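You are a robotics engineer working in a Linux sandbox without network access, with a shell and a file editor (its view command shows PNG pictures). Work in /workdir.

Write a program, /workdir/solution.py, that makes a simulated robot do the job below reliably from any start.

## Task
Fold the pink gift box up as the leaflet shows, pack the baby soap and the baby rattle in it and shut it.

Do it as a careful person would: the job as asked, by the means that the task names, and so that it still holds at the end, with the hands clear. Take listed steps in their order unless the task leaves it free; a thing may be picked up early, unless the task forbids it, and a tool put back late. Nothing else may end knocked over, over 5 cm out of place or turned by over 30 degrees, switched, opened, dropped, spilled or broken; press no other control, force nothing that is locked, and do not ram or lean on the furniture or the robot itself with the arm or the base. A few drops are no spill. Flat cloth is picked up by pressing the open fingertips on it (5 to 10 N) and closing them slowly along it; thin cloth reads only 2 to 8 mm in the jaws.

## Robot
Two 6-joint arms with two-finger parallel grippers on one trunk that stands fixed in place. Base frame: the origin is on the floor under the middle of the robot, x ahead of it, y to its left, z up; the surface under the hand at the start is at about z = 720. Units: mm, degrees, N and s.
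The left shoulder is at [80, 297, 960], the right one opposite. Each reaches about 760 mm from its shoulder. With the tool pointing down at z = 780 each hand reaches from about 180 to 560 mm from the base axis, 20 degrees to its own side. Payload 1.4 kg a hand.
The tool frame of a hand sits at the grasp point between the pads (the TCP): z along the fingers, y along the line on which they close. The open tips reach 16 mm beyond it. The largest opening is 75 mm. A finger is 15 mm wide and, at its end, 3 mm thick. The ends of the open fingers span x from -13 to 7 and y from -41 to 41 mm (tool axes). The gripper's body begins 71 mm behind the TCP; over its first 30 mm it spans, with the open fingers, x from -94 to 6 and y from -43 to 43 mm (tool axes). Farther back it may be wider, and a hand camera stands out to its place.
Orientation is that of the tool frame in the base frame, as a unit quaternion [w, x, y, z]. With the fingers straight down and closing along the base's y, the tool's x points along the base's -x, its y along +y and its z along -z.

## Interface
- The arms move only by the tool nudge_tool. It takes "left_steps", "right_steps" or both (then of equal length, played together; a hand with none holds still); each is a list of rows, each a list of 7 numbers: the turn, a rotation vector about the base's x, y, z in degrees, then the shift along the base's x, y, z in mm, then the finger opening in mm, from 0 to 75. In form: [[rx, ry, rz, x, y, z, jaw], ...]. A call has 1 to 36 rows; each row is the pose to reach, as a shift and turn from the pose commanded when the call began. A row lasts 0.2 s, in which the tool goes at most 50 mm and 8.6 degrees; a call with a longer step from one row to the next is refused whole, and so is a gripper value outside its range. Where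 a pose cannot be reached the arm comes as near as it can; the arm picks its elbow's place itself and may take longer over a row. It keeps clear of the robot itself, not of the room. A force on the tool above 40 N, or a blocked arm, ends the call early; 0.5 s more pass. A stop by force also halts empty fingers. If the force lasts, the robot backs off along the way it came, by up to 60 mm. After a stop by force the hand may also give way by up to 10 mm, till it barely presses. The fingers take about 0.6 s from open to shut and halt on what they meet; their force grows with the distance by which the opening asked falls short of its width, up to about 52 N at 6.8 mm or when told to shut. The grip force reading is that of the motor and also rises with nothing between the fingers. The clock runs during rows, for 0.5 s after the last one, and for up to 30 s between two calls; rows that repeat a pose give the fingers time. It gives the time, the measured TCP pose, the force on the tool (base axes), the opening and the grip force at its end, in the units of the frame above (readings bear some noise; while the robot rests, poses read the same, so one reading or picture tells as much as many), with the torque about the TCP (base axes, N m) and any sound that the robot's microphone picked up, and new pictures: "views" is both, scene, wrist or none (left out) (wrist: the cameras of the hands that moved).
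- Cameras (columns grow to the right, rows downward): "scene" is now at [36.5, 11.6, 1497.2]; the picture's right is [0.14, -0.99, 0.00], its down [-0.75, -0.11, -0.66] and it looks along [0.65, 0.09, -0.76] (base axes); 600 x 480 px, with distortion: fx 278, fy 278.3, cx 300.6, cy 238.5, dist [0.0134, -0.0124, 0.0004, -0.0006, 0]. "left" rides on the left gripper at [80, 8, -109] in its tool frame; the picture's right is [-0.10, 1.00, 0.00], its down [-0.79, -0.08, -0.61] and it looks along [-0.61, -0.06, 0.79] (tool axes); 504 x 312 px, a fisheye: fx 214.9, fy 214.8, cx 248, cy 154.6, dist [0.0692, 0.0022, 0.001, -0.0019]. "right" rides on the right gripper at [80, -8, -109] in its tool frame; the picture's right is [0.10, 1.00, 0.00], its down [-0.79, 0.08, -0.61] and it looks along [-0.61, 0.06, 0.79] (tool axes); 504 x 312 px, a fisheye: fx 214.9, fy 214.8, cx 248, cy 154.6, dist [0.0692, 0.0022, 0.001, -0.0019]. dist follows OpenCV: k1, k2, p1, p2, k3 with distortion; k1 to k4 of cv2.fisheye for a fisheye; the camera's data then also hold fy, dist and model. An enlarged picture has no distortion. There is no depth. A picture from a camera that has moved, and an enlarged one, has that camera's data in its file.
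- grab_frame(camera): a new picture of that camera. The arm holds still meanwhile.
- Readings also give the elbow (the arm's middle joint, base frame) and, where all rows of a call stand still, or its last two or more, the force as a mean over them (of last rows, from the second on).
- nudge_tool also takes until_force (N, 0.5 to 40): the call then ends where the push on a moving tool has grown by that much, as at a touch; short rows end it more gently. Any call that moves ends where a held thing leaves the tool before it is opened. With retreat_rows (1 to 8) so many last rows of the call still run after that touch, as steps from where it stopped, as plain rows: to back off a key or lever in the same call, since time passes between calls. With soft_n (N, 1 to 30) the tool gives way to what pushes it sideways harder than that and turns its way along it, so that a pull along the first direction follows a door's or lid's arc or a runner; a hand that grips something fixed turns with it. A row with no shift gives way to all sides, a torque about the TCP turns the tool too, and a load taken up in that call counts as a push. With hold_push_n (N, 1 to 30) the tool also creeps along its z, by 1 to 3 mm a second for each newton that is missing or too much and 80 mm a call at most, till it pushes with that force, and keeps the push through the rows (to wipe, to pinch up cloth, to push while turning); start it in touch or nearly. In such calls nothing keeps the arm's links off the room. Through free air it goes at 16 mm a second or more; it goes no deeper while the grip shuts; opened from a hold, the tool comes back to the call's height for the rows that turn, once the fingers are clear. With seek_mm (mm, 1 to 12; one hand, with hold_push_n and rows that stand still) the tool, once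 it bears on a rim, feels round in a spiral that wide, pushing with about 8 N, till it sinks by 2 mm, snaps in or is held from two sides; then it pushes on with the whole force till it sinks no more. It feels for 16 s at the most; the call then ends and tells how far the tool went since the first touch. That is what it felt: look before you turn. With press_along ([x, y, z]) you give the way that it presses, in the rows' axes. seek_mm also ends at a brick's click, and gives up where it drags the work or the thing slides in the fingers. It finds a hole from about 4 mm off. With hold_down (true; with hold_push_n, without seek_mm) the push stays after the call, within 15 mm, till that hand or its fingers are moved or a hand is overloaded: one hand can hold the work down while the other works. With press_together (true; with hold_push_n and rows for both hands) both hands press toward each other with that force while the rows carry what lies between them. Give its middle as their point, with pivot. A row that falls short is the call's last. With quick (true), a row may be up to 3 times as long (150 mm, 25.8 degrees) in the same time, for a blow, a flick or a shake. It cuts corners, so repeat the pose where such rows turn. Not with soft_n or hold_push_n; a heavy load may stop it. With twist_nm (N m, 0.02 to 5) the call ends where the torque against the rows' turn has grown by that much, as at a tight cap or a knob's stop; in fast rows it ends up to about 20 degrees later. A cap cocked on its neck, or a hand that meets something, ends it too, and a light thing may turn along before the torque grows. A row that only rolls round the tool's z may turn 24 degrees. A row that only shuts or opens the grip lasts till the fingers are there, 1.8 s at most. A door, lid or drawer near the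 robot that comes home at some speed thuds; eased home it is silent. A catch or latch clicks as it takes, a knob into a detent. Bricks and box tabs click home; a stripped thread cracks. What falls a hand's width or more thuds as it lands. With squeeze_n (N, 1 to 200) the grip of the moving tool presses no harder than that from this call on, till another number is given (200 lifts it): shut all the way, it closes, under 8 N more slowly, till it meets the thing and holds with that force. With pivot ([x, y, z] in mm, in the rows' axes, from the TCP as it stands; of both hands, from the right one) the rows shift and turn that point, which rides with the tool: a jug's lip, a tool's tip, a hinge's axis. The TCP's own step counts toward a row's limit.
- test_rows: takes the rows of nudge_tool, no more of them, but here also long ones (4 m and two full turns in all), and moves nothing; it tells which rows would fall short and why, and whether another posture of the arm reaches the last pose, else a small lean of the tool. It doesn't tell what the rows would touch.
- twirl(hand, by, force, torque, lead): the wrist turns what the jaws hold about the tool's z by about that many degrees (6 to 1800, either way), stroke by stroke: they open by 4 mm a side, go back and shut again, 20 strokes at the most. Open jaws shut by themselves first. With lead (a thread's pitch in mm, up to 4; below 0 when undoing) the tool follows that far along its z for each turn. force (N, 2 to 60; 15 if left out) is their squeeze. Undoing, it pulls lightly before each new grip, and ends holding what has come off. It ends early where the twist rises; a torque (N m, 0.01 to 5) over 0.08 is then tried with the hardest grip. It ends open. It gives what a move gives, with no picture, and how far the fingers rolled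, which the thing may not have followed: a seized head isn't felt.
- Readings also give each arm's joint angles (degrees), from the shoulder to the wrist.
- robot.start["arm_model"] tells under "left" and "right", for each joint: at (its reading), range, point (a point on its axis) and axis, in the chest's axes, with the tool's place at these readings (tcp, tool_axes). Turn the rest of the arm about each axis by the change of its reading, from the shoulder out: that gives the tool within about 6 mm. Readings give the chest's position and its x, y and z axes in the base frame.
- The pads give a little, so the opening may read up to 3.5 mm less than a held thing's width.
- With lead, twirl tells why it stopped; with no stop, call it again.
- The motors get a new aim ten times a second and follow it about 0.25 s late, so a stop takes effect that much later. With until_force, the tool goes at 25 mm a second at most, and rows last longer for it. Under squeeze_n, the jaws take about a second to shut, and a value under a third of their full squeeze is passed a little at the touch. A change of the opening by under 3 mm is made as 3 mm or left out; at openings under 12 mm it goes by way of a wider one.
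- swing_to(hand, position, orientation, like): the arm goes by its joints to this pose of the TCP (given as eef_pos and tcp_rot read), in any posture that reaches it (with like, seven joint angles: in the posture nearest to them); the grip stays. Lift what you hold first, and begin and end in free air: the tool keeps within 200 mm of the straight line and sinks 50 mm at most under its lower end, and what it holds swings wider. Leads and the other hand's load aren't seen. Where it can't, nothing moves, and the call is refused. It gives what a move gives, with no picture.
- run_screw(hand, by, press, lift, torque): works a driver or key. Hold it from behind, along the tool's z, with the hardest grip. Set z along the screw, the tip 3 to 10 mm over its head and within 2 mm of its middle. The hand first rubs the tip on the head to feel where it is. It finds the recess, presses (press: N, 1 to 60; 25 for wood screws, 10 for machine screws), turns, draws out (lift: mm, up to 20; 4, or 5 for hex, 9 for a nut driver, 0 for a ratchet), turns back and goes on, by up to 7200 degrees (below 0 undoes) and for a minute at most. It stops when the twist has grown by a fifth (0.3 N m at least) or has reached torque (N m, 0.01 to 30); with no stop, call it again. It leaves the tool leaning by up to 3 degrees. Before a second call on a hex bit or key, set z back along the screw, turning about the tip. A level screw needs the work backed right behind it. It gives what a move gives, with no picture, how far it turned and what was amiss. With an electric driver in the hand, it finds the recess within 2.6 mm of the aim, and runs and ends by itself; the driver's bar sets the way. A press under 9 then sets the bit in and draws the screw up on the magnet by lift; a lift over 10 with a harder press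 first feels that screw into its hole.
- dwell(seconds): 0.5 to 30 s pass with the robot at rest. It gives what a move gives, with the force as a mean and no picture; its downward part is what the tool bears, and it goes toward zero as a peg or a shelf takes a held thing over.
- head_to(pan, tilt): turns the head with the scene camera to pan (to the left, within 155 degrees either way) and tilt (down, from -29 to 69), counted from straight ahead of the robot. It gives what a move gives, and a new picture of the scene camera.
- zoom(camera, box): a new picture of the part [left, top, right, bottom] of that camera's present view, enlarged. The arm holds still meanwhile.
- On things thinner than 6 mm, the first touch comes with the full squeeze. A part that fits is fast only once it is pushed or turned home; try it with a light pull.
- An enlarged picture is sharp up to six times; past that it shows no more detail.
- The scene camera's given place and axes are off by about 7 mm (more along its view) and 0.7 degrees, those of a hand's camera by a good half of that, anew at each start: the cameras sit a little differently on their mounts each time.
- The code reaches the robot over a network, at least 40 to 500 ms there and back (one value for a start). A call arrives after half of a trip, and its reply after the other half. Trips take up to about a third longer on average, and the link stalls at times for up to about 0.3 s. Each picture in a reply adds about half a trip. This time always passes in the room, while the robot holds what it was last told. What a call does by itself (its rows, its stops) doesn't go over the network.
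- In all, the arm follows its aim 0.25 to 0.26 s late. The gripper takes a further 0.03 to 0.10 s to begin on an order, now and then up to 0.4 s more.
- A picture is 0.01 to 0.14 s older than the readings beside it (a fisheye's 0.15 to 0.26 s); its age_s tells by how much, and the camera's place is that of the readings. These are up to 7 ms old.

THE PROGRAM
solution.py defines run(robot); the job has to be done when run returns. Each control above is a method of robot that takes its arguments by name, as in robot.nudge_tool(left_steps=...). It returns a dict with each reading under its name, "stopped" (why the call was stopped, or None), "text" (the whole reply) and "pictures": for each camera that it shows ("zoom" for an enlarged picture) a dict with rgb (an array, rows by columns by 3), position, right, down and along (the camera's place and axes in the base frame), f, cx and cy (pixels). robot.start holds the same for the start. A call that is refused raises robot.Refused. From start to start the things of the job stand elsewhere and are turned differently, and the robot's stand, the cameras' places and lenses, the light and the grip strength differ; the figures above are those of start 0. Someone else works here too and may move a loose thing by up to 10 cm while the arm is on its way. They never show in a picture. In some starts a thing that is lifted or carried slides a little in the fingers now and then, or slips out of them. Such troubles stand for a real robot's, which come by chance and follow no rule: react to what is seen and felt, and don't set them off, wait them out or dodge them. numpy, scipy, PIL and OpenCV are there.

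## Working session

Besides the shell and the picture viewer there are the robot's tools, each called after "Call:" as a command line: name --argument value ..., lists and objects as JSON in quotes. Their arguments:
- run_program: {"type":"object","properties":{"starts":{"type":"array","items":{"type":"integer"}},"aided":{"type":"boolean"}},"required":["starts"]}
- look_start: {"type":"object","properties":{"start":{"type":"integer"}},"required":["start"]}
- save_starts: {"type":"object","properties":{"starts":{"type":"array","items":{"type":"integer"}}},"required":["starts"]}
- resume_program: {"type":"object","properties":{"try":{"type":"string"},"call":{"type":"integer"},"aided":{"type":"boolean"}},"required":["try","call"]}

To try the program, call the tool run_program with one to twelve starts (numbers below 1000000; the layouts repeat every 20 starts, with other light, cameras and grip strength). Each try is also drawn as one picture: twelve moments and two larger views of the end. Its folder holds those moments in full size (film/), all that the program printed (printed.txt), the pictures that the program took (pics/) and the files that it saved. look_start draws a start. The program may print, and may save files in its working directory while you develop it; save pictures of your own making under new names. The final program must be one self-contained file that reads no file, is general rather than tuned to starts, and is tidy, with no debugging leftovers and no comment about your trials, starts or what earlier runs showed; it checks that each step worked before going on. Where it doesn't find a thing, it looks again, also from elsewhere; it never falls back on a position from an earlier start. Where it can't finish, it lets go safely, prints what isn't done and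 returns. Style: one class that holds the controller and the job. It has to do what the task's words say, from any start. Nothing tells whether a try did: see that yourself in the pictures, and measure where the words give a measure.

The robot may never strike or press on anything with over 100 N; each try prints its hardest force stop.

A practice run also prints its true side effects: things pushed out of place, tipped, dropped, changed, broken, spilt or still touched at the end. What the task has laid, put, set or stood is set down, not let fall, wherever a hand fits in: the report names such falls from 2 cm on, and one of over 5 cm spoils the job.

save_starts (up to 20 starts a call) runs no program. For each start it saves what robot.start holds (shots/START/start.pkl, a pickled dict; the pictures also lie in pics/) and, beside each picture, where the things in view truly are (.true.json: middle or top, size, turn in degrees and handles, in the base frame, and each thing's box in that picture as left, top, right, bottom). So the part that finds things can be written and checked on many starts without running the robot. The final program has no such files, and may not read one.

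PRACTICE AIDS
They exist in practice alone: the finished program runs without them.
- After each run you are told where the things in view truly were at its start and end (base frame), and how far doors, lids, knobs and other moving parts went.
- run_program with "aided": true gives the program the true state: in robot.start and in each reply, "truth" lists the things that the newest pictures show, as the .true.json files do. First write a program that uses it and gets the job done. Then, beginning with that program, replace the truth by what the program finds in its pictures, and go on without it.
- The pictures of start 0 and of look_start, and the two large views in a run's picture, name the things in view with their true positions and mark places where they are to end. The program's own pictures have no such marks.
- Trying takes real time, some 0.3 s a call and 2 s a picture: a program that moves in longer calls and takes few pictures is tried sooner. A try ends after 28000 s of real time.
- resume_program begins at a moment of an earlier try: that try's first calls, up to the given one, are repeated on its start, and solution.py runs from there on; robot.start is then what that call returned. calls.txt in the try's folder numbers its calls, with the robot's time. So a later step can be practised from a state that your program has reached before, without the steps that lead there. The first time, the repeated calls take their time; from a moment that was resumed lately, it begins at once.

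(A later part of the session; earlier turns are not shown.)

```bash
cd /workdir; cat src/30_fold.py
```

```text
    # Holding and moving the box

    def hover(self, hand, pose):
        """Swing to a pose of the box frame, and make sure from there that the box still lies as it did."""
        self.swing(hand, self.placed(pose))
        place = self.place
        self.look(hand)
        if abs(self.place - place).max() > 15:
            raise RuntimeError('the box has been moved')

    def rise(self, hand, height=100):
        """Take the load off the hand and lift it to at least this height."""
        unloaded = vary(hand.way, force=ZERO)
        self.go(hand, [unloaded, vary(unloaded, UP * max(0, TABLE + height - unloaded.p[2]))], speed=15)

    def hold(self, hand, pose):
        """Press the card to the table."""
        unloaded = vary(pose, force=ZERO)
        self.hover(hand, vary(unloaded, UP * 80))
        self.work(hand, [vary(unloaded, UP * 10)], speed=15)
        self.work(hand, [unloaded, pose], speed=3)

    def drag_blank(self, goal):
        """Press on the flat box and slide it toward the goal. To turn it takes both hands, far apart."""
        change = wrap(goal - self.place)
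        if norm(change[:2]) > 30:
            change = np.r_[capped(change[:2], 110), 0]
            choices = [[(hand, pressing((x, y), 19))] for x in (0, -35, 35) for y in (40, 0, 90, -50, 150)
                       for hand in self.hands]
        else:
            change[2] = np.clip(change[2], -20, 20)
            fronts = [pressing((0, -150), 17), pressing((0, -95), 17), pressing((0, -95), 17, LEANING)]
            choices = [[(self.left, front), (self.right, pressing(back, 17))]
                       for front in fronts[:3 * (self.angles['front'] < 5)] + [pressing((0, -10), 17, LEANING)]
                       for back in ((0, 230), (-55, 195), (55, 195), (-55, 150), (0, 135))]
        ends = [(place, raised_card(panel_frames(place, self.angles))) for place in (self.place, self.place + change)]
        grips = next((grips for grips in choices if all(
            self.can_reach(hand, [self.placed(vary(pose, UP * lift), place) for lift in (0, 80)], card)
            for hand, pose in grips for place, card in ends)), None)
        if grips is None:
            return
        for hand, pose in grips:
            self.hold(hand, pose)
        pulls = {hand.name: capped(self.placed(pose, self.place + change).p - hand.way.p, 10) / 2
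                 for hand, pose in grips}
        for share in (0.25, 0.5, 0.75, 1, 1, 1, 1):
            poses = [(hand, self.placed(pose, self.place + share * change)) for hand, pose in grips]
            self.play(*[(hand, self.line(hand, [vary(pose, force=pose.force + pulls[hand.name])] * 2))
                        for hand, pose in poses])
            pulls = {hand.name: capped(pulls[hand.name] + self.shortfall(hand) * [1, 1, 0] / 7, 13)
                     for hand, _ in grips}
        self.play(*[(hand, self.line(hand, [vary(pose, force=ZERO)])) for hand, pose in poses])
        self.place = self.place + change
        for hand, _ in grips:
            self.rise(hand)
            self.park(hand)
        self.look(slack=8)

    def carry_tray(self, goal):
        """Take the box by its finished front wall and slide it to the goal."""
        self.clamp_front(0)
        self.place = goal
        self.work(self.left, [astride_front(23, 10, squeeze=9)] * 2, speed=4, turning=2)
        self.unclamp()
        self.park(self.left)
        self.look(slack=8)

    # Folding a panel with one hand

    def land(self, hand, name):
        """Set the open fingers down astride the crease and the panel; gives the inner one's inset."""
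        inset = min(64, SPAN - 4 - width_to_edge(name, 0, 0, self.angles[name]))
        self.work(hand, [straddle(name, inset, -2.2, SPAN, lift=10)], speed=20)
        self.work(hand, [straddle(name, inset, -2.2, SPAN), straddle(name, inset, -2.2, SPAN, pin=21, press=6)], 3.4)
        return inset

    def pinch_up(self, hand, name):
        """Pinch a nearly flat panel's edge and roll the hand to lift it."""
        start, length, top = self.angles[name], FOLDS[name][2], 36
        edge = width_to_edge(name, 0, 0, start)
        inset = self.land(hand, name)
        self.work(hand, [straddle(name, inset, -2.2, inset + edge, squeeze=squeeze, pin=21, press=6)
                         for squeeze in (4, 9, 9)], squeeze_n=13 if start < 6 else 10)
        inset, poses = self.opening(hand) + TIP_GAP - edge, []
        for roll in np.linspace(-2.2, top, 11)[1:]:
            slope = np.degrees(np.arcsin(min(0.707, sind(start + 2) + inset * sind(roll) / length)))
            poses.append(straddle(name, inset, roll, width_to_edge(name, inset, roll, roll + slope),
                                  squeeze=8, pin=27 - 4 * roll / top))
        self.work(hand, poses)
        self.work(hand, [straddle(name, inset, top, self.opening(hand) + TIP_GAP, pin=22),
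                         straddle(name, inset, top - 8, SPAN, pin=19), straddle(name, inset, 8, SPAN, pin=17),
                         straddle(name, inset, 8, SPAN), straddle(name, inset, 8, SPAN, lift=8)], 8, 6)

    def sweep_over(self, hand, name, bend, seconds, most_press):
        """Push a raised panel over to `bend` and hold it; tells whether the fingers' span allowed that."""
        start, top = self.angles[name], 38
        inset = self.land(hand, name)
        in_full = inset > FOLDS[name][2] + 2 or bend < 127
        if not in_full:
            bend, seconds = min(bend, 145 if inset > 44 else 126), 0
        poses = []
        for k in np.linspace(0, 1, 9):
            roll = top * max(0, (k - 0.25) / 0.75)
            angle = start + (min(bend, 90 + top) - start) * k
            poses.append(straddle(name, inset, roll, width_to_edge(name, inset, roll, angle), pin=22, press=4 * k))
        lever, over = inset * sind(top) + 1, []
        for angle in np.linspace(134, bend, 2 + int((bend - 136) / 6)) if bend > 134 else []:
            press = min(most_press, 8 + (angle - 134) * 0.67)
            x, z = lever * heading(angle) + CARD / 2 * heading(angle - 90) + [inset, -2.5]
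            pose = straddle(name, inset, np.degrees(np.arctan2(z, x)), np.hypot(x, z), pin=27 - press, press=press)
            over.append(vary(pose, force=pose.force - 0.1 * press * np.r_[FOLDS[name][1], 0]))
        self.work(hand, poses + over + (poses + over)[-1:], squeeze_n=25)
        if seconds:
            self.wait(seconds)
        self.work(hand, over[-2::-1][::2] + poses[:1:-2] + [straddle(name, inset, 0, SPAN, pin=19),
                  straddle(name, inset, 0, SPAN), straddle(name, inset, 0, SPAN, lift=8)], 10, 6)
        return in_full

    def fold_up(self, hand, name, goal, bend, seconds=0, most_press=0):
        """Fold a panel, stage by stage, till it stays at the goal's angle or more."""
        ears = [other for other, panel in PANELS.items() if panel.parent == name]
        for stage in range(11):
            if stage == 0 or hand.adrift:
                self.rise(hand)
                self.hover(hand, straddle(name, 20, -2.2, SPAN, lift=80))
            start = self.angles[name]
            if start >= goal:
                self.rise(hand)
                return
            self.unsure = {name: (start - 14, min(start + 70, 110)), **{ear: (-50, 5) for ear in ears if start > 55}}
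            if start < 32:
                self.pinch_up(hand, name)
            elif self.sweep_over(hand, name, bend, seconds, most_press):
                bend, most_press = bend + 3, most_press + 2
            self.look(hand)
        raise RuntimeError(f'the {name} does not stay up')

    # Folding the ears

    def at_ear(self, name, angle, lever, jaw, facing, skew=0):
        """The fingers either side of where an ear would be at this angle, `lever` from its crease."""
        sx, sy = np.sign(PANELS[name].outline[0])
        lean, yaw = cosd(self.angles[PANELS[name].parent]), np.clip(angle, skew, 163)
        R = tool_axes(np.cross(-UP, facing * np.array([-sx * sind(yaw), sy * cosd(yaw), 0])))
        tips = [sx * (86.5 + 42 * lean - lever * sind(angle)), sy * (63.4 + lever * cosd(angle)),
                34 + lever * sind(angle) * lean]
        return way(tips - R @ TIP, R, jaw)

    def reach_down(self, hand, name, pose):
        """Bring the fingers down round an ear; tells whether they have got there."""
        self.hover(hand, vary(pose, UP * 55))
        self.unsure = {PANELS[name].parent: (78, 98), name: (-50, 115)}
        self.work(hand, [vary(pose, UP * 55), pose], speed=12)
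        return self.shortfall(hand)[2] > -8

    def fork_ear(self, hand, name):
        """Take an ear loosely between the fingers and swing it far past square.

        The wrist cannot turn that far with a near ear that leans outward, which takes two goes.
        """
        start = self.angles[name]
        if 'left' in name:
            facing, lever, skew, bend, back = 1, 45, 0, 163, 96
        elif start < -8:
            facing, lever, skew, bend, back = 1, 45, 0, 58, 30
        else:
            facing, lever, skew, bend, back = -1, 36, 32, 163, 96

        def fork(angle, jaw):
            return self.at_ear(name, angle, lever, jaw, facing, skew)

        if self.reach_down(hand, name, fork(start, 44)):
            start = max(start, skew)
            self.work(hand, [fork(start, 6)] * 2)
            self.work(hand, [fork(angle, 6) for angle in np.r_[np.linspace(start, bend, 10), bend, bend,
                                                               np.linspace(bend, back, 6)]], 12, 7.5)
            self.work(hand, [fork(back - 12, 26)], turning=7.5)

    def pinch_ear(self, hand, name, bend):
        """Take the corner between an ear and its side in the fingers and squeeze it together."""
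        def pinch(angle, reach):
            half = 90 - angle / 2
            jaw = min(OPEN, 2 * reach * sind(half) + CARD / cosd(half) - TIP_GAP)
            return self.at_ear(name, 180 - half, reach * cosd(half) - 6, jaw, 1 if 'left' in name else -1)

        start = self.angles[name]
        if self.reach_down(hand, name, vary(pinch(start, 26), jaw=OPEN)):
            poses = [pinch(*stage) for stage in np.linspace((start, 30), (bend, 42), 10)]
            self.work(hand, poses + poses[-1:], squeeze_n=25)
            self.work(hand, poses[-2:0:-2] + [vary(pinch(85, 26), jaw=OPEN)], 10, 6)

    def fold_ear(self, hand, name):
        """Swing an ear in, then pinch its crease till it stays square; swinging alone leaves it short of that."""
        bend = 161
        for _ in range(7):
            if self.angles[name] > 85.5:
                return
            most = 82 if self.angles[name] < 62 else 115
            if self.angles[name] < 62:
                self.fork_ear(hand, name)
            else:
                self.pinch_ear(hand, name, bend)
                bend = min(bend + 4, 172)
            self.rise(hand, 105)
            self.look(hand)
            self.angles[name] = min(self.angles[name], most)
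        raise RuntimeError(f'the {name} does not stay in')

    # Folding the front wall

    def push_over(self):
        """Wedge a finger under the inner wall, stand it up with the front wall and tip it over the ears."""
        hand, top, inner = self.left, self.angles['top'], self.angles['inner']

        def push(front, top, inner, overlap, force):
            edge, along, normal = along_panels((front, 53.2), (top, 6.7), (inner, 51.1))
            if front + top + inner < 45:
                along, normal = heading(135), heading(45)
            return profile(np.maximum(edge - overlap * along - 2 * normal, [-np.inf, 5]), 45, 46.2, force * normal)

        edge = along_panels((self.angles['front'], 53.2), (top, 6.7), (inner, 51.1))[0][0]
        self.hover(hand, profile((edge - 25, 70), 45, 46.2))
        self.unsure = ROLLED
        self.work(hand, [profile((edge - 15, 7), 45, 46.2)], speed=15)
        self.work(hand, [profile((edge - 5, 5), 45, 46.2), push(0, top, inner, 12, 0.5)], speed=4)
        self.work(hand, [push(front, top, inner, overlap, force)
                         for front, overlap, force in ((8, 14, 2), (16, 17, 2.5), (30, 22, 3))])
        self.work(hand, [push(front, top, inner, 26, 3.3) for front in (45, 60, 75, 90)])
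        self.work(hand, [push(90, angle, inner, 26, 9) for angle in np.linspace(top, 90, 7)])
        self.work(hand, [push(90, 90, inner + 15, 26, 9)] * 6)
        self.work(hand, [push(front, angle, inner, 26, force) for front, angle, force
                         in ((90, 70, 5), (90, 45, 2), (70, 45, 1), (45, 45, 0), (30, 45, 0))], speed=10)

    def roll_over(self):
        """Stand the front wall up, draw the inner wall down against it and keep the two squeezed together."""
        hand = self.left

        def fingers(outer, inner, force=(0, 0)):
            y, z = np.subtract(inner, outer)
            pose = profile(outer, np.degrees(np.arctan2(z, y)), np.hypot(y, z), force, at=int(outer[1] > 35))
            return vary(pose, [-38, 0, 0])

        def pushing(outer, force=(0, 0)):
            return fingers(outer, outer + SPAN * heading(45), force)

        self.swing(hand, self.placed(pushing((-140, 60))))
        self.angles.update(front=90, top=82, inner=98)
        self.unsure = ROLLED
        self.work(hand, [pushing((-118, 22)), pushing((-100, 24), (2, 1)), pushing((-92, 29), (3, 2)),
                         pushing((-80, 36), (5, 2)), pushing((-69, 40), (7, 0))])
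        self.work(hand, [fingers((-68.2, 36), (-26, 72), (6.5, 0)), fingers((-68.2, 36), (-27, 57), (4, -3))],
                  squeeze_n=45)
        self.work(hand, [fingers((-68.2, 34), (-30, 43), (3, -5)), fingers((-68.2, 30), (-35, 30), (3, -7))])
        self.work(hand, [fingers((-68.2, 27), (-37, 27), (3, -5))] * 2)
        self.set_jaw(hand, 22)
        self.work(hand, [fingers((-68.2, 27), (-45, 27), (2, 0))])
        self.set_jaw(hand, 0, 5)
        self.work(hand, [vary(fingers((-68.2, 27), (-58, 27), (0, -22)), jaw=0)] * 2)

    def press_tabs(self):
        """Prop the inner wall against the ears with the right hand, and pinch its top down with the left."""
        left, right = self.hands

        def prop(inward=0, up=0, lift=0, back=0, jaw=21):
            pose = profile([0, 5 + lift] - back * heading(-50), 40, 22, end=-1)
            return vary(moved(pose, (50, -42, 0), -10), force=[0, -inward, up], jaw=jaw)

        def cap(inward=0, up=0, lift=0, back=0, jaw=39):
            return vary(profile((-68.2 - back, 19.5 + lift), 65, 40, (inward, up), at=-1), [-15, 0, 0], jaw=jaw)

        free = vary(right.way, force=ZERO)
        self.go(right, [free, vary(free, -110 * free.R[:, 2])], speed=12)
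        self.work(right, [prop(back=125)], 12, 7)
        self.work(right, [prop(lift=3, back=15)], speed=12)
        self.work(right, [prop(3.5, 0, lift=3)] * 2 + [prop(6, -8), prop(8, -21)], speed=4)
        self.go(left, [vary(left.way, force=ZERO)] * 2)
        self.set_jaw(left, 24, 4)
        self.go(left, [vary(left.way, UP * 50)], speed=10)
        self.work(left, [cap(lift=25, back=25)], 12, 7)
        self.work(left, [cap(lift=8, back=3), cap(3, -4), cap(11, -18)], speed=4)
        strokes = [(right, prop(16, -14)), (left, cap(12, -23)), (left, cap(12, -23, jaw=35.5)),
                   (right, prop(16, -14, jaw=14)), (left, cap(10, -20)), (right, prop(5, -16, jaw=14)),
                   (right, prop(5, -16, jaw=23))]
        for hand, pose in strokes * 3:
            if 'click' not in self.heard:
                self.work(hand, [pose] * 3)
        self.together([cap(3, -14)] * 2, [prop(jaw=right.way.jaw)] * 2)
        self.work(right, [prop(back=3, jaw=6), prop(back=14, jaw=6)], speed=4)
        self.work(right, [prop(back=125, jaw=6)], speed=12)
        self.work(left, [cap(), cap(), cap(lift=8, back=6, jaw=44), cap(lift=55, back=45, jaw=44)], speed=12)

    # Raising the back wall and the lid

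    def lift_lid(self):
        """Take the lid by its flap and lift it, so that a finger fits under it afterwards."""
        hand, flap = self.right, self.angles['flap']

        def grip(back, width, lift=0, force=0):
            lean = max(-18, 90 - back - flap)
            point, _, normal = along_panels((back, 175.9), (90 - back - lean, 22 + lift))
            return profile(point - normal * width / 2, lean, width, force * heading(90 - back), at=0, end=-1)

        start = self.angles['back']
        self.hover(hand, grip(start, 35, 45))
        self.unsure = {'back': (0, 45), 'lid': (0, 20)}
        self.work(hand, [grip(start, 35), grip(start, 2.4), grip(start, 2.4)], speed=12, squeeze_n=25)
        self.work(hand, [grip(back, 2.4, force=0.7 + back / 90) for back in np.r_[np.linspace(start, 50, 6), [50] * 3]],
                  16, 6)
        self.work(hand, [grip(35, 2.4), grip(20, 2.4), grip(20, 35), grip(20, 35, 45)], 16, 6)
        self.work(hand, [profile((-290, 140), 20, 5.2, end=-1)], speed=20)
        self.look(hand)

    def raise_back(self):
        """Wedge the fingers under the lid and push it up till the back wall meets the ears."""
        hand, start, lid = self.right, self.angles['back'], self.angles['lid']

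        def fingers(upper_tip, force):
            return profile(upper_tip - 5.2 * heading(55), 55, 5.2, force, at=0, end=-1)

        def wedge(back, overlap, force, gap=0):
            tip = along_panels((back, 53.1), (lid, 122.8))[0] - overlap * heading(126) - 3 * heading(36) - [gap, 0]
            return fingers(np.maximum(tip, [-np.inf, 8.5]), force * heading(36))

        def push(back, force, bent=0, gap=0):
            point, _, normal = along_panels((back, 53.1), (lid + bent, 85))
            return fingers(point - normal * (3 + gap), force * normal)

        self.swing(hand, self.placed(vary(wedge(start, 16, 0, 45), UP * 50)))
        self.unsure = RAISED
        self.work(hand, [wedge(start, 16, 0, 25), wedge(start, 16, 0)], speed=8)
        self.work(hand, [wedge(start + 6, 20, 1), wedge(start + 14, 26, 1.4), wedge(max(40, start + 20), 33, 1.6),
                         wedge(max(54, start + 25), 33, 1.8)], speed=8)
        self.work(hand, [push(back, 2.2) for back in (65, 75, 85, 90)] + [push(90, 2.6, bent=8)], speed=10)
        self.wait(5)
        self.work(hand, [push(80, 1.5), push(65, 0.5), push(54, 0), push(44, 0, gap=50)], speed=12)

    def clamp_front(self, force):
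        """Grip the front wall and bear down, against the tipping that raising the lid brings."""
        self.hover(self.left, astride_front(85, 36))
        self.work(self.left, [astride_front(22, 36)], speed=15)
        self.work(self.left, [astride_front(22, 10, squeeze=9)] * 2, squeeze_n=40)
        self.work(self.left, [vary(astride_front(22, 10, squeeze=9), force=-UP * force, at=TIP - [0, 45, 0])])

    def unclamp(self):
        unloaded = vary(self.left.way, force=ZERO)
        self.go(self.left, [unloaded, unloaded, vary(unloaded, jaw=36)])
        self.rise(self.left, 110)
```

```bash
cd /workdir; cat src/40_pack.py src/45_shut.py
```

```text
    # Finding and carrying the things

    @staticmethod
    def find_thing(camera, thing, middle, reach):
        """Search a square of the table for the round mark on a thing, then for its outline round the mark."""
        grid = table_grid(*np.add.outer(middle, [-reach, reach]), 1, THINGS_TOP)
        pixels = project(camera, grid)
        rgb = sample(camera.rgb, pixels)
        tint = thing.tint(*np.moveaxis(rgb, 2, 0)) / (rgb.max(2) + 1)
        tint[sample(camera.clear, pixels) < 0.99] = np.nan
        inner, outer = (np.array([np.roll(tint, np.round(radius * heading(angle)).astype(int), (0, 1))
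                                  for angle in range(0, 360, 20)]) for radius in thing.mark + np.array([-2.5, 2.5]))
        contrast = np.sort(np.nan_to_num(inner - outer), 0)[2:9].mean(0)
        x, y, _ = grid[np.unravel_index(contrast.argmax(), contrast.shape)]
        if contrast.max() < 0.13:
            return False
        probes = thing.outline[:, 1:3] + np.array([-2, 2])[:, None, None] * thing.outline[:, 5:]

        def support(yaw):
            pixels = project(camera, laid_at(probes, (x, y, yaw), thing.rim))
            inside, outside = sample(camera.rgb, pixels)
            step = np.linalg.norm(inside - outside, axis=1) / (np.linalg.norm(inside, axis=1) + 1)
            return np.mean(np.tanh(step / 0.15) * sample(camera.clear, pixels).min(0))

        thing.place = np.array([x, y, max(range(-180, 180), key=support)])
        return True

    def locate(self, thing):
        """Find a thing with the scene camera; failing that, with the hands' cameras from above."""
        side = thing.hand.side
        squares = [] if thing.place is None else [(thing.place[:2], 120)]
        for middle, reach in squares + [((490, y * side), 270) for y in (300, 0, -300)]:
            camera = self.close_up(laid_at(reach * np.array(list(product((-1, 1), repeat=2))), (*middle, 0), 0))
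            if self.find_thing(camera, thing, middle, reach):
                return
        for hand, y in product(self.hands[::side], (400, 160)):
            self.swing(hand, way([370, y * hand.side, TABLE + 240], DOWN, OPEN))
            self.wait(0.5)
            found = self.find_thing(self.camera(hand), thing, (470, y * hand.side), 270)
            self.park(hand)
            if found:
                return
        raise RuntimeError(f'the {thing.name} is not to be seen')

    def is_packed(self, thing):
        outline = laid_at(thing.outline[:, 1:3], thing.place, 0) - [*self.place[:2], TABLE]
        x, y, _ = (outline @ turn(z=self.place[2])).T
        return abs(x).max() < 84 and y.min() > -63 and y.max() < 71

    def seats(self, thing):
        return [(*laid_at(np.array(seat[:2]), self.place, 0)[:2], self.place[2] + seat[2]) for seat in thing.seats]

    def stands(self, thing):
        """Ways to lay a thing down on the barest spot of table beside the workplace."""
        side, step = thing.hand.side, 3
        grid = table_grid((260, 540), (310, 490), step) * [1, side, 1]
        camera = self.close_up(grid)
        pixels = project(camera, grid)
        rgb = sample(camera.rgb, pixels)
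        hue = rgb / (rgb.sum(2, keepdims=True) + 1)
        odd = (abs(hue - np.median(hue, (0, 1))).sum(2) > 0.07) | (sample(camera.clear, pixels) < 0.5)
        cost = cv2.blur(odd.astype(np.float32), (35, 45))
        cost += np.hypot(grid[..., 0] - 400, grid[..., 1] - 390 * side) / 2000
        inner = np.s_[22:-22, 22:-22]
        x, y, _ = grid[inner].reshape(-1, 3)[cost[inner].argmin()]
        offset = (thing.outline[:, 2].min() + thing.outline[:, 2].max()) / 2
        return [(*laid_at(np.array([0, -offset]), (x, y, yaw), 0)[:2], yaw)
                for yaw in (90, -90, 60, 120, -60, -120, 30, 150, -30, -150, 0, 180)]

    def plan_carry(self, thing, goals):
        """A grip, a goal and a height to carry at with which the hand stays in reach and clear of all else.

        Tall things may stand behind this one, so the hand does not reach much beyond it.
        """
        hand, start = thing.hand, thing.place
        obstacles = np.vstack([raised_card(panel_frames(self.place, self.angles))] + [
            laid_at(other.outline[:, 1:3], other.place, THINGS_TOP + CARD)
            for other in self.things if other is not thing and other.place is not None])
        farthest = max(540, laid_at(thing.outline[:, 1:3], start, 0)[:, 0].max() + 30)
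        for roll, pitch, (y, yaw, width) in product((0, 9, -9), (10, 0, 22, 34, 45, -15), thing.grips):
            R = turn(z=yaw) @ tool_axes([1, 0, 0]) @ turn(y=-pitch) @ turn(x=roll)
            height = 2.5 + 6 * abs(sind(pitch)) + (width + 12) / 2 * abs(sind(roll))
            grip = way([0, y, height] - R @ TIP, R, width + 12)
            pick = self.placed(vary(grip, jaw=min(OPEN, width + 26)), start)
            if (hull(pick) @ [1, 0, -0.3]).max() + 0.3 * TABLE > farthest or not self.can_reach(hand, [pick], obstacles):
                continue
            for goal in goals:
                put = self.placed(grip, goal)
                tour = np.array([pick.p, put.p, PARKING * [1, hand.side, 1]])[:, :2]
                under = np.linspace(tour, np.roll(tour, 1, 0), 12).reshape(-1, 2)
                near = np.linalg.norm(obstacles[:, None, :2] - under, axis=2).min(1) < 100
                lift = UP * (obstacles[near, 2].max(initial=TABLE + 10) + 22 - TABLE)
                above = vary(pick, lift if lift[2] > 110 else -110 * pick.R[:, 2], jaw=OPEN)
                stops = [put, vary(put, lift), vary(pick, lift), above, vary(pick, [8, 0, 0]), vary(pick, [8, 0, 60])]
                if self.can_reach(hand, stops, obstacles):
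                    return SimpleNamespace(grip=grip, width=width, goal=goal, lift=lift, above=above)
        return None

    def touch_down(self, hand, pose, force):
        """Lower the hand to the pose, making up for its sideways lag, till it bears on something.

        Gives the pose at which it then stands without a load, and how far above the given one that is.
        """
        self.go(hand, [vary(pose, UP * 45), vary(pose, UP * 26)], speed=10)
        pose = vary(pose, capped(self.shortfall(hand) * [1, 1, 0], 10))
        self.go(hand, [vary(pose, UP * 8)])
        self.go(hand, [vary(pose, force=-UP * force)] * 2, speed=3)
        floor = -self.shortfall(hand)[2]
        return vary(pose, UP * floor), floor

    def pick_up(self, thing, plan):
        """Look at the thing once more from close by, grip it and lift it; tells whether it was still there."""
        hand, seen, above = thing.hand, thing.place, plan.above
        self.swing(hand, vary(above, [min(0, 400 - above.p[0]), 0, max(0, TABLE + 150 - above.p[2])]))
        self.go(hand, [above], speed=15)
        self.wait(0.5)
        if not self.find_thing(self.camera(hand), thing, seen[:2], 70) or abs(wrap(thing.place - seen)).max() > 20:
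            return False
        pick = self.placed(vary(plan.grip, jaw=min(OPEN, plan.width + 26)), thing.place)
        self.go(hand, [vary(pick, UP * 60)], speed=15)
        down, floor = self.touch_down(hand, vary(pick, -UP * 2.5), 8)
        if floor > 10:
            raise RuntimeError(f'the fingers have not got down beside the {thing.name}')
        self.go(hand, [vary(down, UP * 2.5)] * 2)
        self.set_jaw(hand, 0, squeeze_n=thing.squeeze)
        self.set_jaw(hand, 0, 4)
        self.check_grip(thing, plan)
        hand.loaded = True
        self.go(hand, [vary(hand.way, UP * 15)], speed=4)
        self.go(hand, [vary(pick, plan.lift, jaw=0)], speed=12)
        self.check_grip(thing, plan)
        return True

    def check_grip(self, thing, plan):
        if abs(self.opening(thing.hand) - plan.width) > 6:
            raise RuntimeError(f'the {thing.name} is not between the fingers')

    def put_down(self, thing, plan):
        hand, put = thing.hand, self.placed(vary(plan.grip, jaw=0), plan.goal)
        self.swing(hand, vary(put, plan.lift))
        self.check_grip(thing, plan)
        down, _ = self.touch_down(hand, put, 4)
        self.go(hand, [vary(down, -UP)] * 2)
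        hand.loaded, thing.place = False, np.array(plan.goal)
        self.set_jaw(hand, plan.grip.jaw, 4)
        self.go(hand, [vary(hand.way, UP * 25)], speed=5)
        self.go(hand, [vary(put, UP * max(70, plan.lift[2]), jaw=plan.grip.jaw)], speed=15)

    def carry(self, thing, into_box):
        """Move a thing into the box if that is asked and one grip will do, or else to a stand."""
        plan = into_box and self.plan_carry(thing, self.seats(thing)) or self.plan_carry(thing, self.stands(thing))
        if not plan:
            raise RuntimeError(f'the {thing.name} is out of reach')
        if self.pick_up(thing, plan):
            self.put_down(thing, plan)
        self.park(thing.hand)

    # Shutting the lid

    @staticmethod
    def on_lid(back, lid, along, press=0.0, drag=0.0, at=-1.0, gap=0.0, heel=0.0):
        """The open right hand with its front fingertip `along` the lid and the other raised by `heel`."""
        point, outward, normal = along_panels((back, 53.1), (lid, along))
        lean = min(55, 180 - back - lid - heel)
        return profile(point - normal * (2 + gap) - SPAN * heading(lean), lean, SPAN,
                       press * normal + drag * outward, at=at, end=-1)

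    def set_stop(self):
        """Bear down on the front wall with the upper finger of the left hand, the lower one before the wall."""
        hand, stop = self.left, profile((-72, 36.5), 62, 24, at=-1)
        self.hover(hand, vary(stop, [0, -35, 50]))
        for _ in range(3):
            self.work(hand, [vary(stop, [0, -20, 7])], speed=15)
            self.work(hand, [vary(stop, UP * 7)] * 2 + [stop, vary(stop, force=[0, 2, -10])], speed=3)
            if self.shortfall(hand)[2] < 8:
                self.work(hand, [vary(stop, force=[0, 4, -22])])
            if self.shortfall(hand)[2] < 8:
                return stop
            self.work(hand, [vary(stop, [0, -20, -10])])
            stop = vary(stop, [0, 3, 0])
        raise RuntimeError('the left hand slips off the front wall')

    def lower_lid(self):
        """With the left hand as a stop at the front wall, push the lid over till its wings are in."""
        left, right, lid = self.left, self.right, self.angles['lid']
        stop = self.set_stop()
        self.unsure = {'flap': (10, 80)}
        self.swing(right, self.placed(self.on_lid(54, lid, 72, gap=45)))
        self.work(right, [self.on_lid(54, lid, 72)], speed=12)
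        self.work(left, [vary(stop, force=[0, 7, -22])])
        self.work(right, [self.on_lid(back, max(lid, bent), 72, press, heel=4)
                          for back, bent, press in ((65, 5, 1), (75, 10, 1.5), (85, 16, 2), (90, 22, 2.4))])
        self.work(right, [self.on_lid(90, angle, 66.5 + angle / 4, 3, 1, heel=4) for angle in (30, 40, 50, 58)])
        _, y, z = self.fingertip(right, -1)
        along = 81 + np.clip(8 - (66.7 - y) * sind(58) - (z - 54.7) * cosd(58), -5, 15)
        self.work(right, [self.on_lid(90, 60, along, 3, 1, heel=heel) for heel in (4, 0)])
        self.work(right, [self.on_lid(90, 60, along, 6, at=0), self.pin_lid(60, 0)])
        self.angles.update(back=90, lid=60)
        self.work(left, [vary(stop, force=[0, 4, -12]), stop, vary(stop, [0, -45, 15]), vary(stop, [0, -50, 62])], 12)

    def pin_lid(self, lid, flap):
        """The right hand pins the box at the lid's hinge, the harder the farther the flap is bent."""
        press = np.interp(flap, [80, 104], [9, 19])
        return self.on_lid(90, lid, 84, press, np.interp(flap, [80, 104], [-2, -1]), 1 - 4.4 / press)

    def check_pin(self):
        """Make sure that the right hand's rear finger is on the lid and that the lid is still half open."""
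        rear, front = self.fingertip(self.right, -1), self.fingertip(self.right, 1)
        if rear[1] > 67 or rear[2] < 51 or front[2] < 85:
            raise RuntimeError('the right hand has slipped on the lid')

    def tuck_flap(self):
        """Bend the flap under with the left hand while the right lowers it past the front wall."""
        left, right, rest, lean = self.left, self.right, self.angles['flap'], 62

        def tuck(lid, flap, gap=0, share=1.0):
            point, _, normal = (v * [-1, 1] for v in along_panels((90, 53.1), (lid, 122.8), (flap, 36)))
            slope, ahead = lid + flap - 90, np.interp(flap, [rest, 80, 95, 104], [5, 14, 10, 0])
            force = share * 0.17 * np.clip(flap - rest, 0, 0.4 * flap + 9) / cosd(ahead) * heading(slope + ahead - 90)
            tip = point - 3 * normal - np.interp(slope - lean, [-8, 8], [0, 5.2]) * heading(lean)
            return profile(tip - gap * heading(lean - 90), lean, 5.2, force, at=0)

        self.unsure = {'flap': (0, 110)}
        self.work(left, [vary(tuck(60, rest, 20), UP * 10), vary(tuck(60, rest), UP * 4)], speed=12)
        for low, high in ((rest, 75), (75, 90), (90, 104)):
            flaps = np.linspace(low, high, 6)[1:]
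            self.together([tuck(60, flap) for flap in flaps], [self.pin_lid(60, flap) for flap in flaps], 99, 99)
            if high < 100:
                self.check_pin()
        for lids in np.split(np.linspace(61.5, 72, 8), 2):
            self.together([tuck(lid, 104.5) for lid in lids], [self.pin_lid(lid, 104) for lid in lids], 99, 99)
        self.together([tuck(72, 100, 3, share) for share in (0.7, 0.4, 0.1)]
                      + [vary(tuck(72, 100, gap, 0), UP * gap * 0.4) for gap in (12, 25, 45)],
                      [self.pin_lid(74, flap) for flap in (98, 90, 80, 80, 80, 80)], 99, 99)
        self.angles.update(lid=74, flap=98)

    def press_lid(self):
        """Press the lid level, and once more after the back wall has settled against the wings."""
        for start in (78, 88):
            self.work(self.right, [self.on_lid(90, start, 84, 6, at=0), self.on_lid(90, 88, 84, 11, at=0)]
                      + [self.on_lid(87.5, 92.5, 84, 11, -2, at=0)] * 3)
            self.work(self.right, [self.on_lid(87.5, 92.5, 84), self.on_lid(87.5, 90, 84, gap=10)])
        self.work(self.right, [self.on_lid(87.5, 90, 84, gap=70)], speed=12)
        self.angles.update(back=88, lid=92, flap=87)
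```

```bash
cd /workdir; cat src/50_job.py; cat dev/j3.py; cat dev/j4.py; cat b2.sh
```

```text
    # The job

    def centre_box(self, slack=(16, 25, 4)):
        """Slide the box to the workplace unless it lies near enough; if it is hard to move, less near will do."""
        for leeway in (1, 1, 1, 1.2, 1.5, 2, 2.5, 2.5):
            if (abs(wrap(self.place - WORKPLACE)) < leeway * np.array(slack)).all():
                return
            (self.carry_tray if self.angles['front'] > 84 else self.drag_blank)(WORKPLACE)
        raise RuntimeError('the box does not follow the hands')

    def get_bearings(self):
        self.calibrate_scene()
        self.calibrate(4)

    def make_room(self):
        """Lay the things aside, out of the way of the blank and of the hands that fold it."""
        for thing in self.things:
            for carried in range(6):
                self.locate(thing)
                if abs(thing.place[1]) > 345:
                    break
                if carried == 5:
                    raise RuntimeError(f'the {thing.name} is still in the way')
                self.carry(thing, into_box=False)

    def lay_out_blank(self):
        self.look(slack=8)
        self.centre_box((10, 12, 3))
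        self.calibrate(len(SURVEY))

    def fold_sides(self):
        """Fold up both sides. The inner wall is lifted a little first, so that a finger fits under it later."""
        for name, *how in (('inner', 7, 124), ('right side', 88, 158, 6, 17), ('left side', 88, 158, 6, 17)):
            self.look()
            if self.angles[name] < how[0]:
                self.centre_box()
                self.fold_up(self.left, name, *how)
        self.park(self.left)

    def fold_ears(self):
        """Fold in the ears at each end with one hand, while the other holds the box."""
        for end, hand, holder, spot in (
                ('back', self.right, self.left, pressing((0, -95), 17, LEANING)),
                ('front', self.left, self.right, pressing((0, 200), 16, jaw=OPEN))):
            self.look()
            self.centre_box()
            self.hold(holder, spot)
            for side in ('right', 'left'):
                self.fold_ear(hand, f'{side} {end} ear')
            self.park(hand)
            self.rise(holder)
            self.park(holder)

    def front_is_locked(self):
        self.look()
        return 'click' in self.heard and self.angles['front'] > 84

    def fold_front(self):
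        """Raise the front wall, roll it over the ears and make sure that its tabs have clicked home."""
        if not self.front_is_locked():
            self.centre_box((10, 14, 4))
            self.hold(self.right, pressing((11, 22), 20, turn(z=14) @ tool_axes([-1, 0, 0]) @ turn(y=28)))
            self.heard = ''
            if self.angles['front'] < 20:
                self.push_over()
            self.roll_over()
            if 'click' in self.heard:
                self.unclamp()
                self.rise(self.right)
            else:
                self.press_tabs()
            self.park(self.right)
            self.park(self.left)
            if not self.front_is_locked():
                raise RuntimeError('the tabs have not clicked home')
        self.angles.update(dict.fromkeys(('front', 'right side', 'left side', 'right front ear', 'left front ear'), 90),
                           top=82, inner=98)

    def fold_wings_and_flap(self):
        for name, *how in (('right wing', 86, 158, 5, 10), ('left wing', 86, 158, 5, 10), ('flap', 55, 107, 7)):
            self.look()
            if self.angles[name] < how[0]:
                self.centre_box((14, 20, 3))
                self.fold_up(self.right, name, *how)
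                self.park(self.right)

    def fold_back(self):
        """Raise the back wall. It springs back half way till the shut lid holds it."""
        self.look()
        self.centre_box((10, 12, 3))
        self.clamp_front(10)
        if self.angles['back'] + self.angles['lid'] < 10:
            self.lift_lid()
        self.raise_back()
        self.unclamp()
        self.park(self.left)
        self.park(self.right)
        self.look()
        if self.angles['back'] < 28:
            raise RuntimeError('the back wall has not come up')

    def pack(self):
        for _ in range(8):
            self.look()
            self.centre_box((20, 25, 8))
            for thing in self.things:
                self.locate(thing)
            outside = [thing for thing in self.things if not self.is_packed(thing)]
            if not outside:
                return
            self.carry(outside[0], into_box=True)
        raise RuntimeError('the things do not lie in the box')

    def shut(self):
        """Lower the lid, tuck its flap in and press it home; then see that it stays so by itself."""
        self.look()
        if self.angles['back'] + self.angles['lid'] < 174:
            self.centre_box()
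            self.lower_lid()
            self.look(self.left)
            self.check_pin()
            self.tuck_flap()
            self.look(self.left)
            if self.angles['flap'] < 72:
                raise RuntimeError('the flap has stayed outside')
            self.press_lid()
            self.park(self.left)
            self.park(self.right)
        self.wait(10)
        self.look()
        if self.angles['back'] + self.angles['lid'] < 174:
            raise RuntimeError('the lid does not stay shut')

    def let_go(self):
        """From wherever the hands are: lower what they still carry, open them a little and draw them back."""
        for hand in self.hands:
            hand.q = self.readings(hand)
            hand.way = way(*true_pose(hand, hand.q), hand.way.jaw)
            hand.aim = hand.q, hand.way.jaw
        for hand in self.hands:
            loaded, hand.loaded = hand.loaded, False
            with suppress(RuntimeError, self.robot.Refused):
                if loaded and self.opening(hand) > 8:
                    self.go(hand, [vary(hand.way, UP * (TABLE + 21 - hand.way.p[2]))], until_force=12)
            with suppress(RuntimeError, self.robot.Refused):
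                hand.q = self.readings(hand)
                grips = loaded or self.reply[hand.name + '_finger_force'] > 4
                hand.way = way(*true_pose(hand, hand.q), min(OPEN, self.opening(hand) + 14 * grips))
                self.set_jaw(hand, hand.way.jaw, 4)
                if hand.way.p[2] < TABLE + 170:
                    self.go(hand, [vary(hand.way, -40 * hand.way.R[:, 2])])
                    self.rise(hand, 130)
        for hand in self.hands:
            with suppress(RuntimeError, self.robot.Refused):
                self.park(hand)

    def run(self):
        steps = {'find the box': self.get_bearings, 'make room': self.make_room, 'lay out the blank': self.lay_out_blank,
                 'fold up the sides': self.fold_sides, 'fold in the ears': self.fold_ears,
                 'lock the front wall': self.fold_front, 'fold the wings and the flap': self.fold_wings_and_flap,
                 'raise the back wall': self.fold_back, 'pack the things': self.pack, 'shut the lid': self.shut}
        for number, (name, step) in enumerate(steps.items()):
            for _ in range(5):
                try:
                    step()
                    break
                except (RuntimeError, self.robot.Refused) as trouble:
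                    print(f'Trouble in the step "{name}": {trouble}')
                    self.let_go()
            else:
                print('Not done:', '; '.join(list(steps)[number:]))
                return
        print('The box is folded, packed and shut.')


def run(robot):
    GiftBoxJob(robot).run()
def job(s,r):
    trace(s,r); s.run()
def job(s,r):
    trace(s,r); s.heard=''
    s.press_tabs(); s.park(s.right); s.park(s.left); s.look(); print(repr(s.heard))
#!/bin/bash
cd /workdir; ./b.sh src/*.py dev/rec.py dev/trace.py "$@"
```

```bash
cd /workdir; python3 dev/t53.py 062; cat dev/t53.py; cat dev/tr.sh; cat dev/tq.sh; cat dev/mkres2.py; cat dev/trace.py
```

```text
062_start41 l17/146 l18/147 l32/158 lr32/158 l32/158 l57/179j8 l58/179j8 R59/179j8 R59/180j8 R59/180j8 R59/179j8 L59/180j8 L59/178 L59/178 L58/178 L81/180*
062_start43 l97/142 lr97/142 l97/148 lr97/148 l97/159 lr97/159 l97/159 l85/163j19 l79/180j9 R80/180j9 R80/180j9*
062_start44 l94/143 l96/147 l97/158 lr97/158 l97/158 l91/161j19 l81/167j16 R73/172j13 R74/180j9 R74/180j9 R73/180j9 L74/180j9 L75/180 L76/180 L76/180 L88/180*
062_start47 l88/143 l93/150 l96/158 l96/158 l88/163j18 l78/169j15 R76/170j14 R74/171j14 R71/180j8 R71/180j9 L71/180j9 L73/180 L73/180 L74/180 L86/180*
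062_start49 l87/145 l89/147 l95/159 l95/160 l83/164j18 l70/180j9 R71/180j8 R71/180j8 R71/180j8 R71/180j8 L71/180j8 L73/180 L73/180 L73/179 L88/180*
062_start51 l97/142 l97/146 l97/158 lr97/158 l97/158 l92/160j19 l88/163j18 R86/164j17 R85/165j17 R83/165j16 R78/168j15 L76/168j15 L79/166 L79/167 L80/167 L82/166 R82/166 L82/166 L83/166j41 R83/166j41 L83/166 R83/166 R81/167 R81/167 L81/167 L81/167j41 R81/167j41 L81/167 R81/167 R79/168 R79/168 L79/168 L79/168j41 R79/168j41 L79/168 R79/169 R77/170 LR76/170 R78/169 R79/169 l78/150 l80/154 l84/164 l84/164 l69/180j9 l69/180j8 R70/180j8 R70/180j8 R70/180j8 R70/180j8 L70/180j8 L74/179 L74/179 L74/179 L94/180*
062_start53 l96/141 l97/145 l98/157 lr98/157 l98/156 l90/161j19 l84/165j17 R82/166j16 R80/167j16 R79/167j15 R76/169j14 L72/172j13 L73/169 L74/169 L74/169 L78/169 R78/169 L78/169 L78/169j39 R78/169
062_start54 l96/142 l97/148 l98/158 l98/158 l89/162j19 l81/167j16 R78/168j15 R77/169j15 R76/170j14 R76/180j9 L76/180j9 L76/180 L76/180 L76/180 L81/180*
062_start55 l88/142 l90/146 l97/157 lr97/158 l97/158 lr97/158 l86/164j18 l80/168j16 R74/171j13 R70/178j9 R70/179j9 R71/180j9 L71/180j8 L72/180 L72/180 L72/180 L80/180*
062_start56 
062_start57 l91/143 l94/147 lr94/148 l97/158 l97/158 l89/162j19 l74/171j14 R74/180j9 R74/180j9 R74/180j9 R74/180j9 L74/180j9 L76/180 L76/180 L76/180 L85/180*
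062_start58 l94/141 l96/146 l97/157 l97/157 l90/161j19 l81/167j16 R73/171j13 R72/172j13 R71/180j9 R72/180j9 L72/180j9 L74/180 L74/180 L75/180 L88/180*
import pickle,glob,sys,numpy as np
for d in sorted(sum([glob.glob(f'/workdir/runs/{a}*') for a in sys.argv[1:]],[])):
    L=pickle.load(open(d+'/rec.pkl','rb'))['log']; o=[]
    for e in L:
        w=e['where']
        if ('roll_over' in w or 'press_tabs' in w) and e['call']=='nudge_tool':
            t=e['true']; 
            if t.get('front',0)<85 or t['top']+t['inner']<140: continue
            k=('L' if 'left_steps' in e['kw'] else '')+('R' if 'right_steps' in e['kw'] else '')
            k=k.lower() if 'roll_over' in w else k
            o.append(f"{k}{t['top']:.0f}/{t['top']+t['inner']:.0f}"+(f"j{e['reply']['left_opening']:.0f}" if e['reply']['left_finger_force']>20 else '')+('*' if 'click' in str(e['reply'].get('heard')) else ''))
            if '*' in o[-1]: break
    print(d[-11:],' '.join(o))
#!/bin/bash
# tr.sh RUN FROM TO [grep]
awk -v a=$2 -v b=$3 '$1>=a && $1<=b' /workdir/runs/$1/trace.txt | egrep "${4:-.}" | sed 's/  */ /g; s/\[ /[/g; s/\. / /g; s/\.\]/]/g; s/top=82([0-9]*) //; s/inner=98([0-9]*) //' | cut -c1-${W:-190}
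#!/bin/bash
# tq.sh RUN [grep]: compact trace
egrep "${2:-.}" /workdir/runs/$1/trace.txt | sed 's/  */ /g; s/\[ /[/g; s/\. / /g; s/\.\]/]/g; s/^\([0-9]*\) [0-9]* \([a-z]\)[a-z_]*:/\1 \2/' | cut -c1-${W:-170}
"""python3 dev/mkres2.py RUNDIR:CALL ... -> dev/res.py (states after those calls, picked by the robot's time)"""
import sys,pickle,base64,zlib
out={}
for a in sys.argv[1:]:
    run,call=a.split(':'); d=pickle.load(open(f'runs/{run}/rec.pkl','rb')); n=int(call)-d.get('n0',0); log=d['log']
    st=dict(log[n]['state'] if n<len(log) else d['end']); st['hands']=log[n-1]['state']['hands']
    reply=[l['reply'] for l in log[:n] if 'left_opening' in l['reply']][-1]
    print(a,log[n-1]['call'],log[n-1]['where'][-6:],log[n-1]['reply'].get('stopped'),reply['time_s'])
    out[reply['time_s']]=dict(state=st,true=log[n-1]['true'],n=int(call),reply=reply)
blob=base64.b64encode(zlib.compress(pickle.dumps(out))).decode()
open('dev/res.py','w').write(f'''
RES={blob!r}
def run(robot):
    import base64,zlib
    d=pickle.loads(zlib.decompress(base64.b64decode(RES)))
    d=min(d.values(),key=lambda d:norm(np.subtract(d['reply']['left_joint angles']+d['reply']['right_joint angles'],robot.start['left_joint angles']+robot.start['right_joint angles']))+abs(d['reply']['time_s']-robot.start['time_s'])/10); st=d['state']
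    r=Rec(robot); r.true={{**d['true'],**r.true}}; r.n=d['n']; s=Dev.__new__(Dev); r.job=s
    s.robot=r; s.reply={{**d['reply'],**robot.start}}
    s.left,s.right=s.hands=tuple(SimpleNamespace(**h,views=[],glimpses=[]) for h in st.pop('hands'))
    s.overview=SimpleNamespace(**st.pop('overview'),pink=np.zeros((480,600))); s.things=[SimpleNamespace(**{{**t,'outline':rim(np.array(mirrored(t['outline']),float))}},hand=h,place=p) for t,h,p in zip((SOAP,RATTLE),s.hands,st.pop('places'))]; vars(s).update(st)
    try: job(s,r)
    except Exception as e: print('FAIL',r.n,repr(e),[f'{{x.name}}:{{x.lineno}}' for x in traceback.extract_tb(e.__traceback__)][1:])
    finally: pickle.dump(dict(log=r.log,n0=d['n'],end=s.state()),open('rec.pkl','wb'))
''')

import sys
SHORT={'right side':'sR','left side':'sL','right front ear':'eFR','left front ear':'eFL','right back ear':'eBR','left back ear':'eBL','right wing':'wR','left wing':'wL'}
def trace(s,r):
    """write a line per move / look to trace.txt"""
    f=open('trace.txt','w'); last={}
    def changes():
        o=[f'{SHORT.get(k,k)}={v:g}' for k,v in r.true.items() if k in PANELS and abs(v-last.get(k,0))>.45]; last.update({k:v for k,v in r.true.items() if k in PANELS and abs(v-last.get(k,0))>.45}); return ' '.join(o)
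    def who():
        return [x for x in traceback.extract_stack() if x.filename==__FILE__ and x.name not in('work','go','play','who','swing','look','hover','wait','run','job','wrapped','rise','looked','tag','together','set_jaw','park','tr','ft','lg')][-1:]
    def tag(): w=who(); return f'{w[0].name}:{w[0].lineno}' if w else ''
    def wrapf(name):
        old=getattr(s,name)
        def wrapped(*a,**k):
            try: return old(*a,**k)
            finally:
                if s.place is not None and 'calibrate' not in tag() and not(name=='wait' and a[0]<1):
                    hs=[p[0] for p in a] if name=='play' else []
                    print(r.n,int(s.reply['time_s']),tag(),*[f"{h.name[0]} {s.fingertip(h,1).round().astype(int)}{s.fingertip(h,-1).round().astype(int)} j{s.opening(h):.0f} g{s.reply[h.name+'_finger_force']:.0f} F{np.round(np.array(s.reply[h.name+'_ft_force'])@turn(z=s.place[2])).astype(int)}" for h in hs],r.true.get('place'),r.true.get('tilt') or '',changes(),s.reply.get('heard') or '',file=f,flush=True)
        setattr(s,name,wrapped)
    wrapf('play'); wrapf('wait')
    oldl=s.look; oldt=s.track; sh=[]
    def tr(*a): v=oldt(*a); sh.append(int(v)); return v
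    s.track=tr
    def looked(*a,**k):
        sh.clear(); un=dict(s.unsure)
        try: return oldl(*a,**k)
        finally:
            print(r.n,'LOOK',tag(),sh,'err',wrap(s.place-r.true['place']) if 'place' in r.true else s.place,' '.join(f'{SHORT.get(n,n)}={s.angles[n]:.0f}({r.true.get(n,np.nan):.0f})' for n in PANELS if n in un or abs(s.angles[n]-r.true.get(n,s.angles[n]))>4),changes(),file=f,flush=True)
    s.look=looked
    oldf=s.find_thing
    def ft(cam,th,*a):
        v=oldf(cam,th,*a); t=r.true.get(th.name[5:])
        e=wrap(th.place-[*laid_at(np.array([0,17.5 if 'soap' in th.name else 27]),(t[0],t[1],t[3]),0)[:2],t[3]]) if v and t is not None else ''
        print(r.n,'FIND',tag(),th.name,cam.hand.name if cam.hand else 'scene',v,th.place,'err',e,'true',t,file=f,flush=True); return v
    s.find_thing=ft
    oldp=s.plan_carry
    def lg(th,goals):
        v=oldp(th,goals); print(r.n,'PLAN',th.name,v and (v.width,v.grip.p,turn_of(v.grip.R@DOWN.T),np.array(v.goal),v.lift),file=f,flush=True); return v
    s.plan_carry=lg
    oldg=s.let_go
    def gone():
        e=sys.exc_info(); print(r.n,'TROUBLE',repr(e[1]),[f'{x.name}:{x.lineno}' for x in traceback.extract_tb(e[2])][1:],file=f,flush=True); print('   at call',r.n); oldg()
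    s.let_go=gone
    s.__dict__['_f']=lambda:f
```

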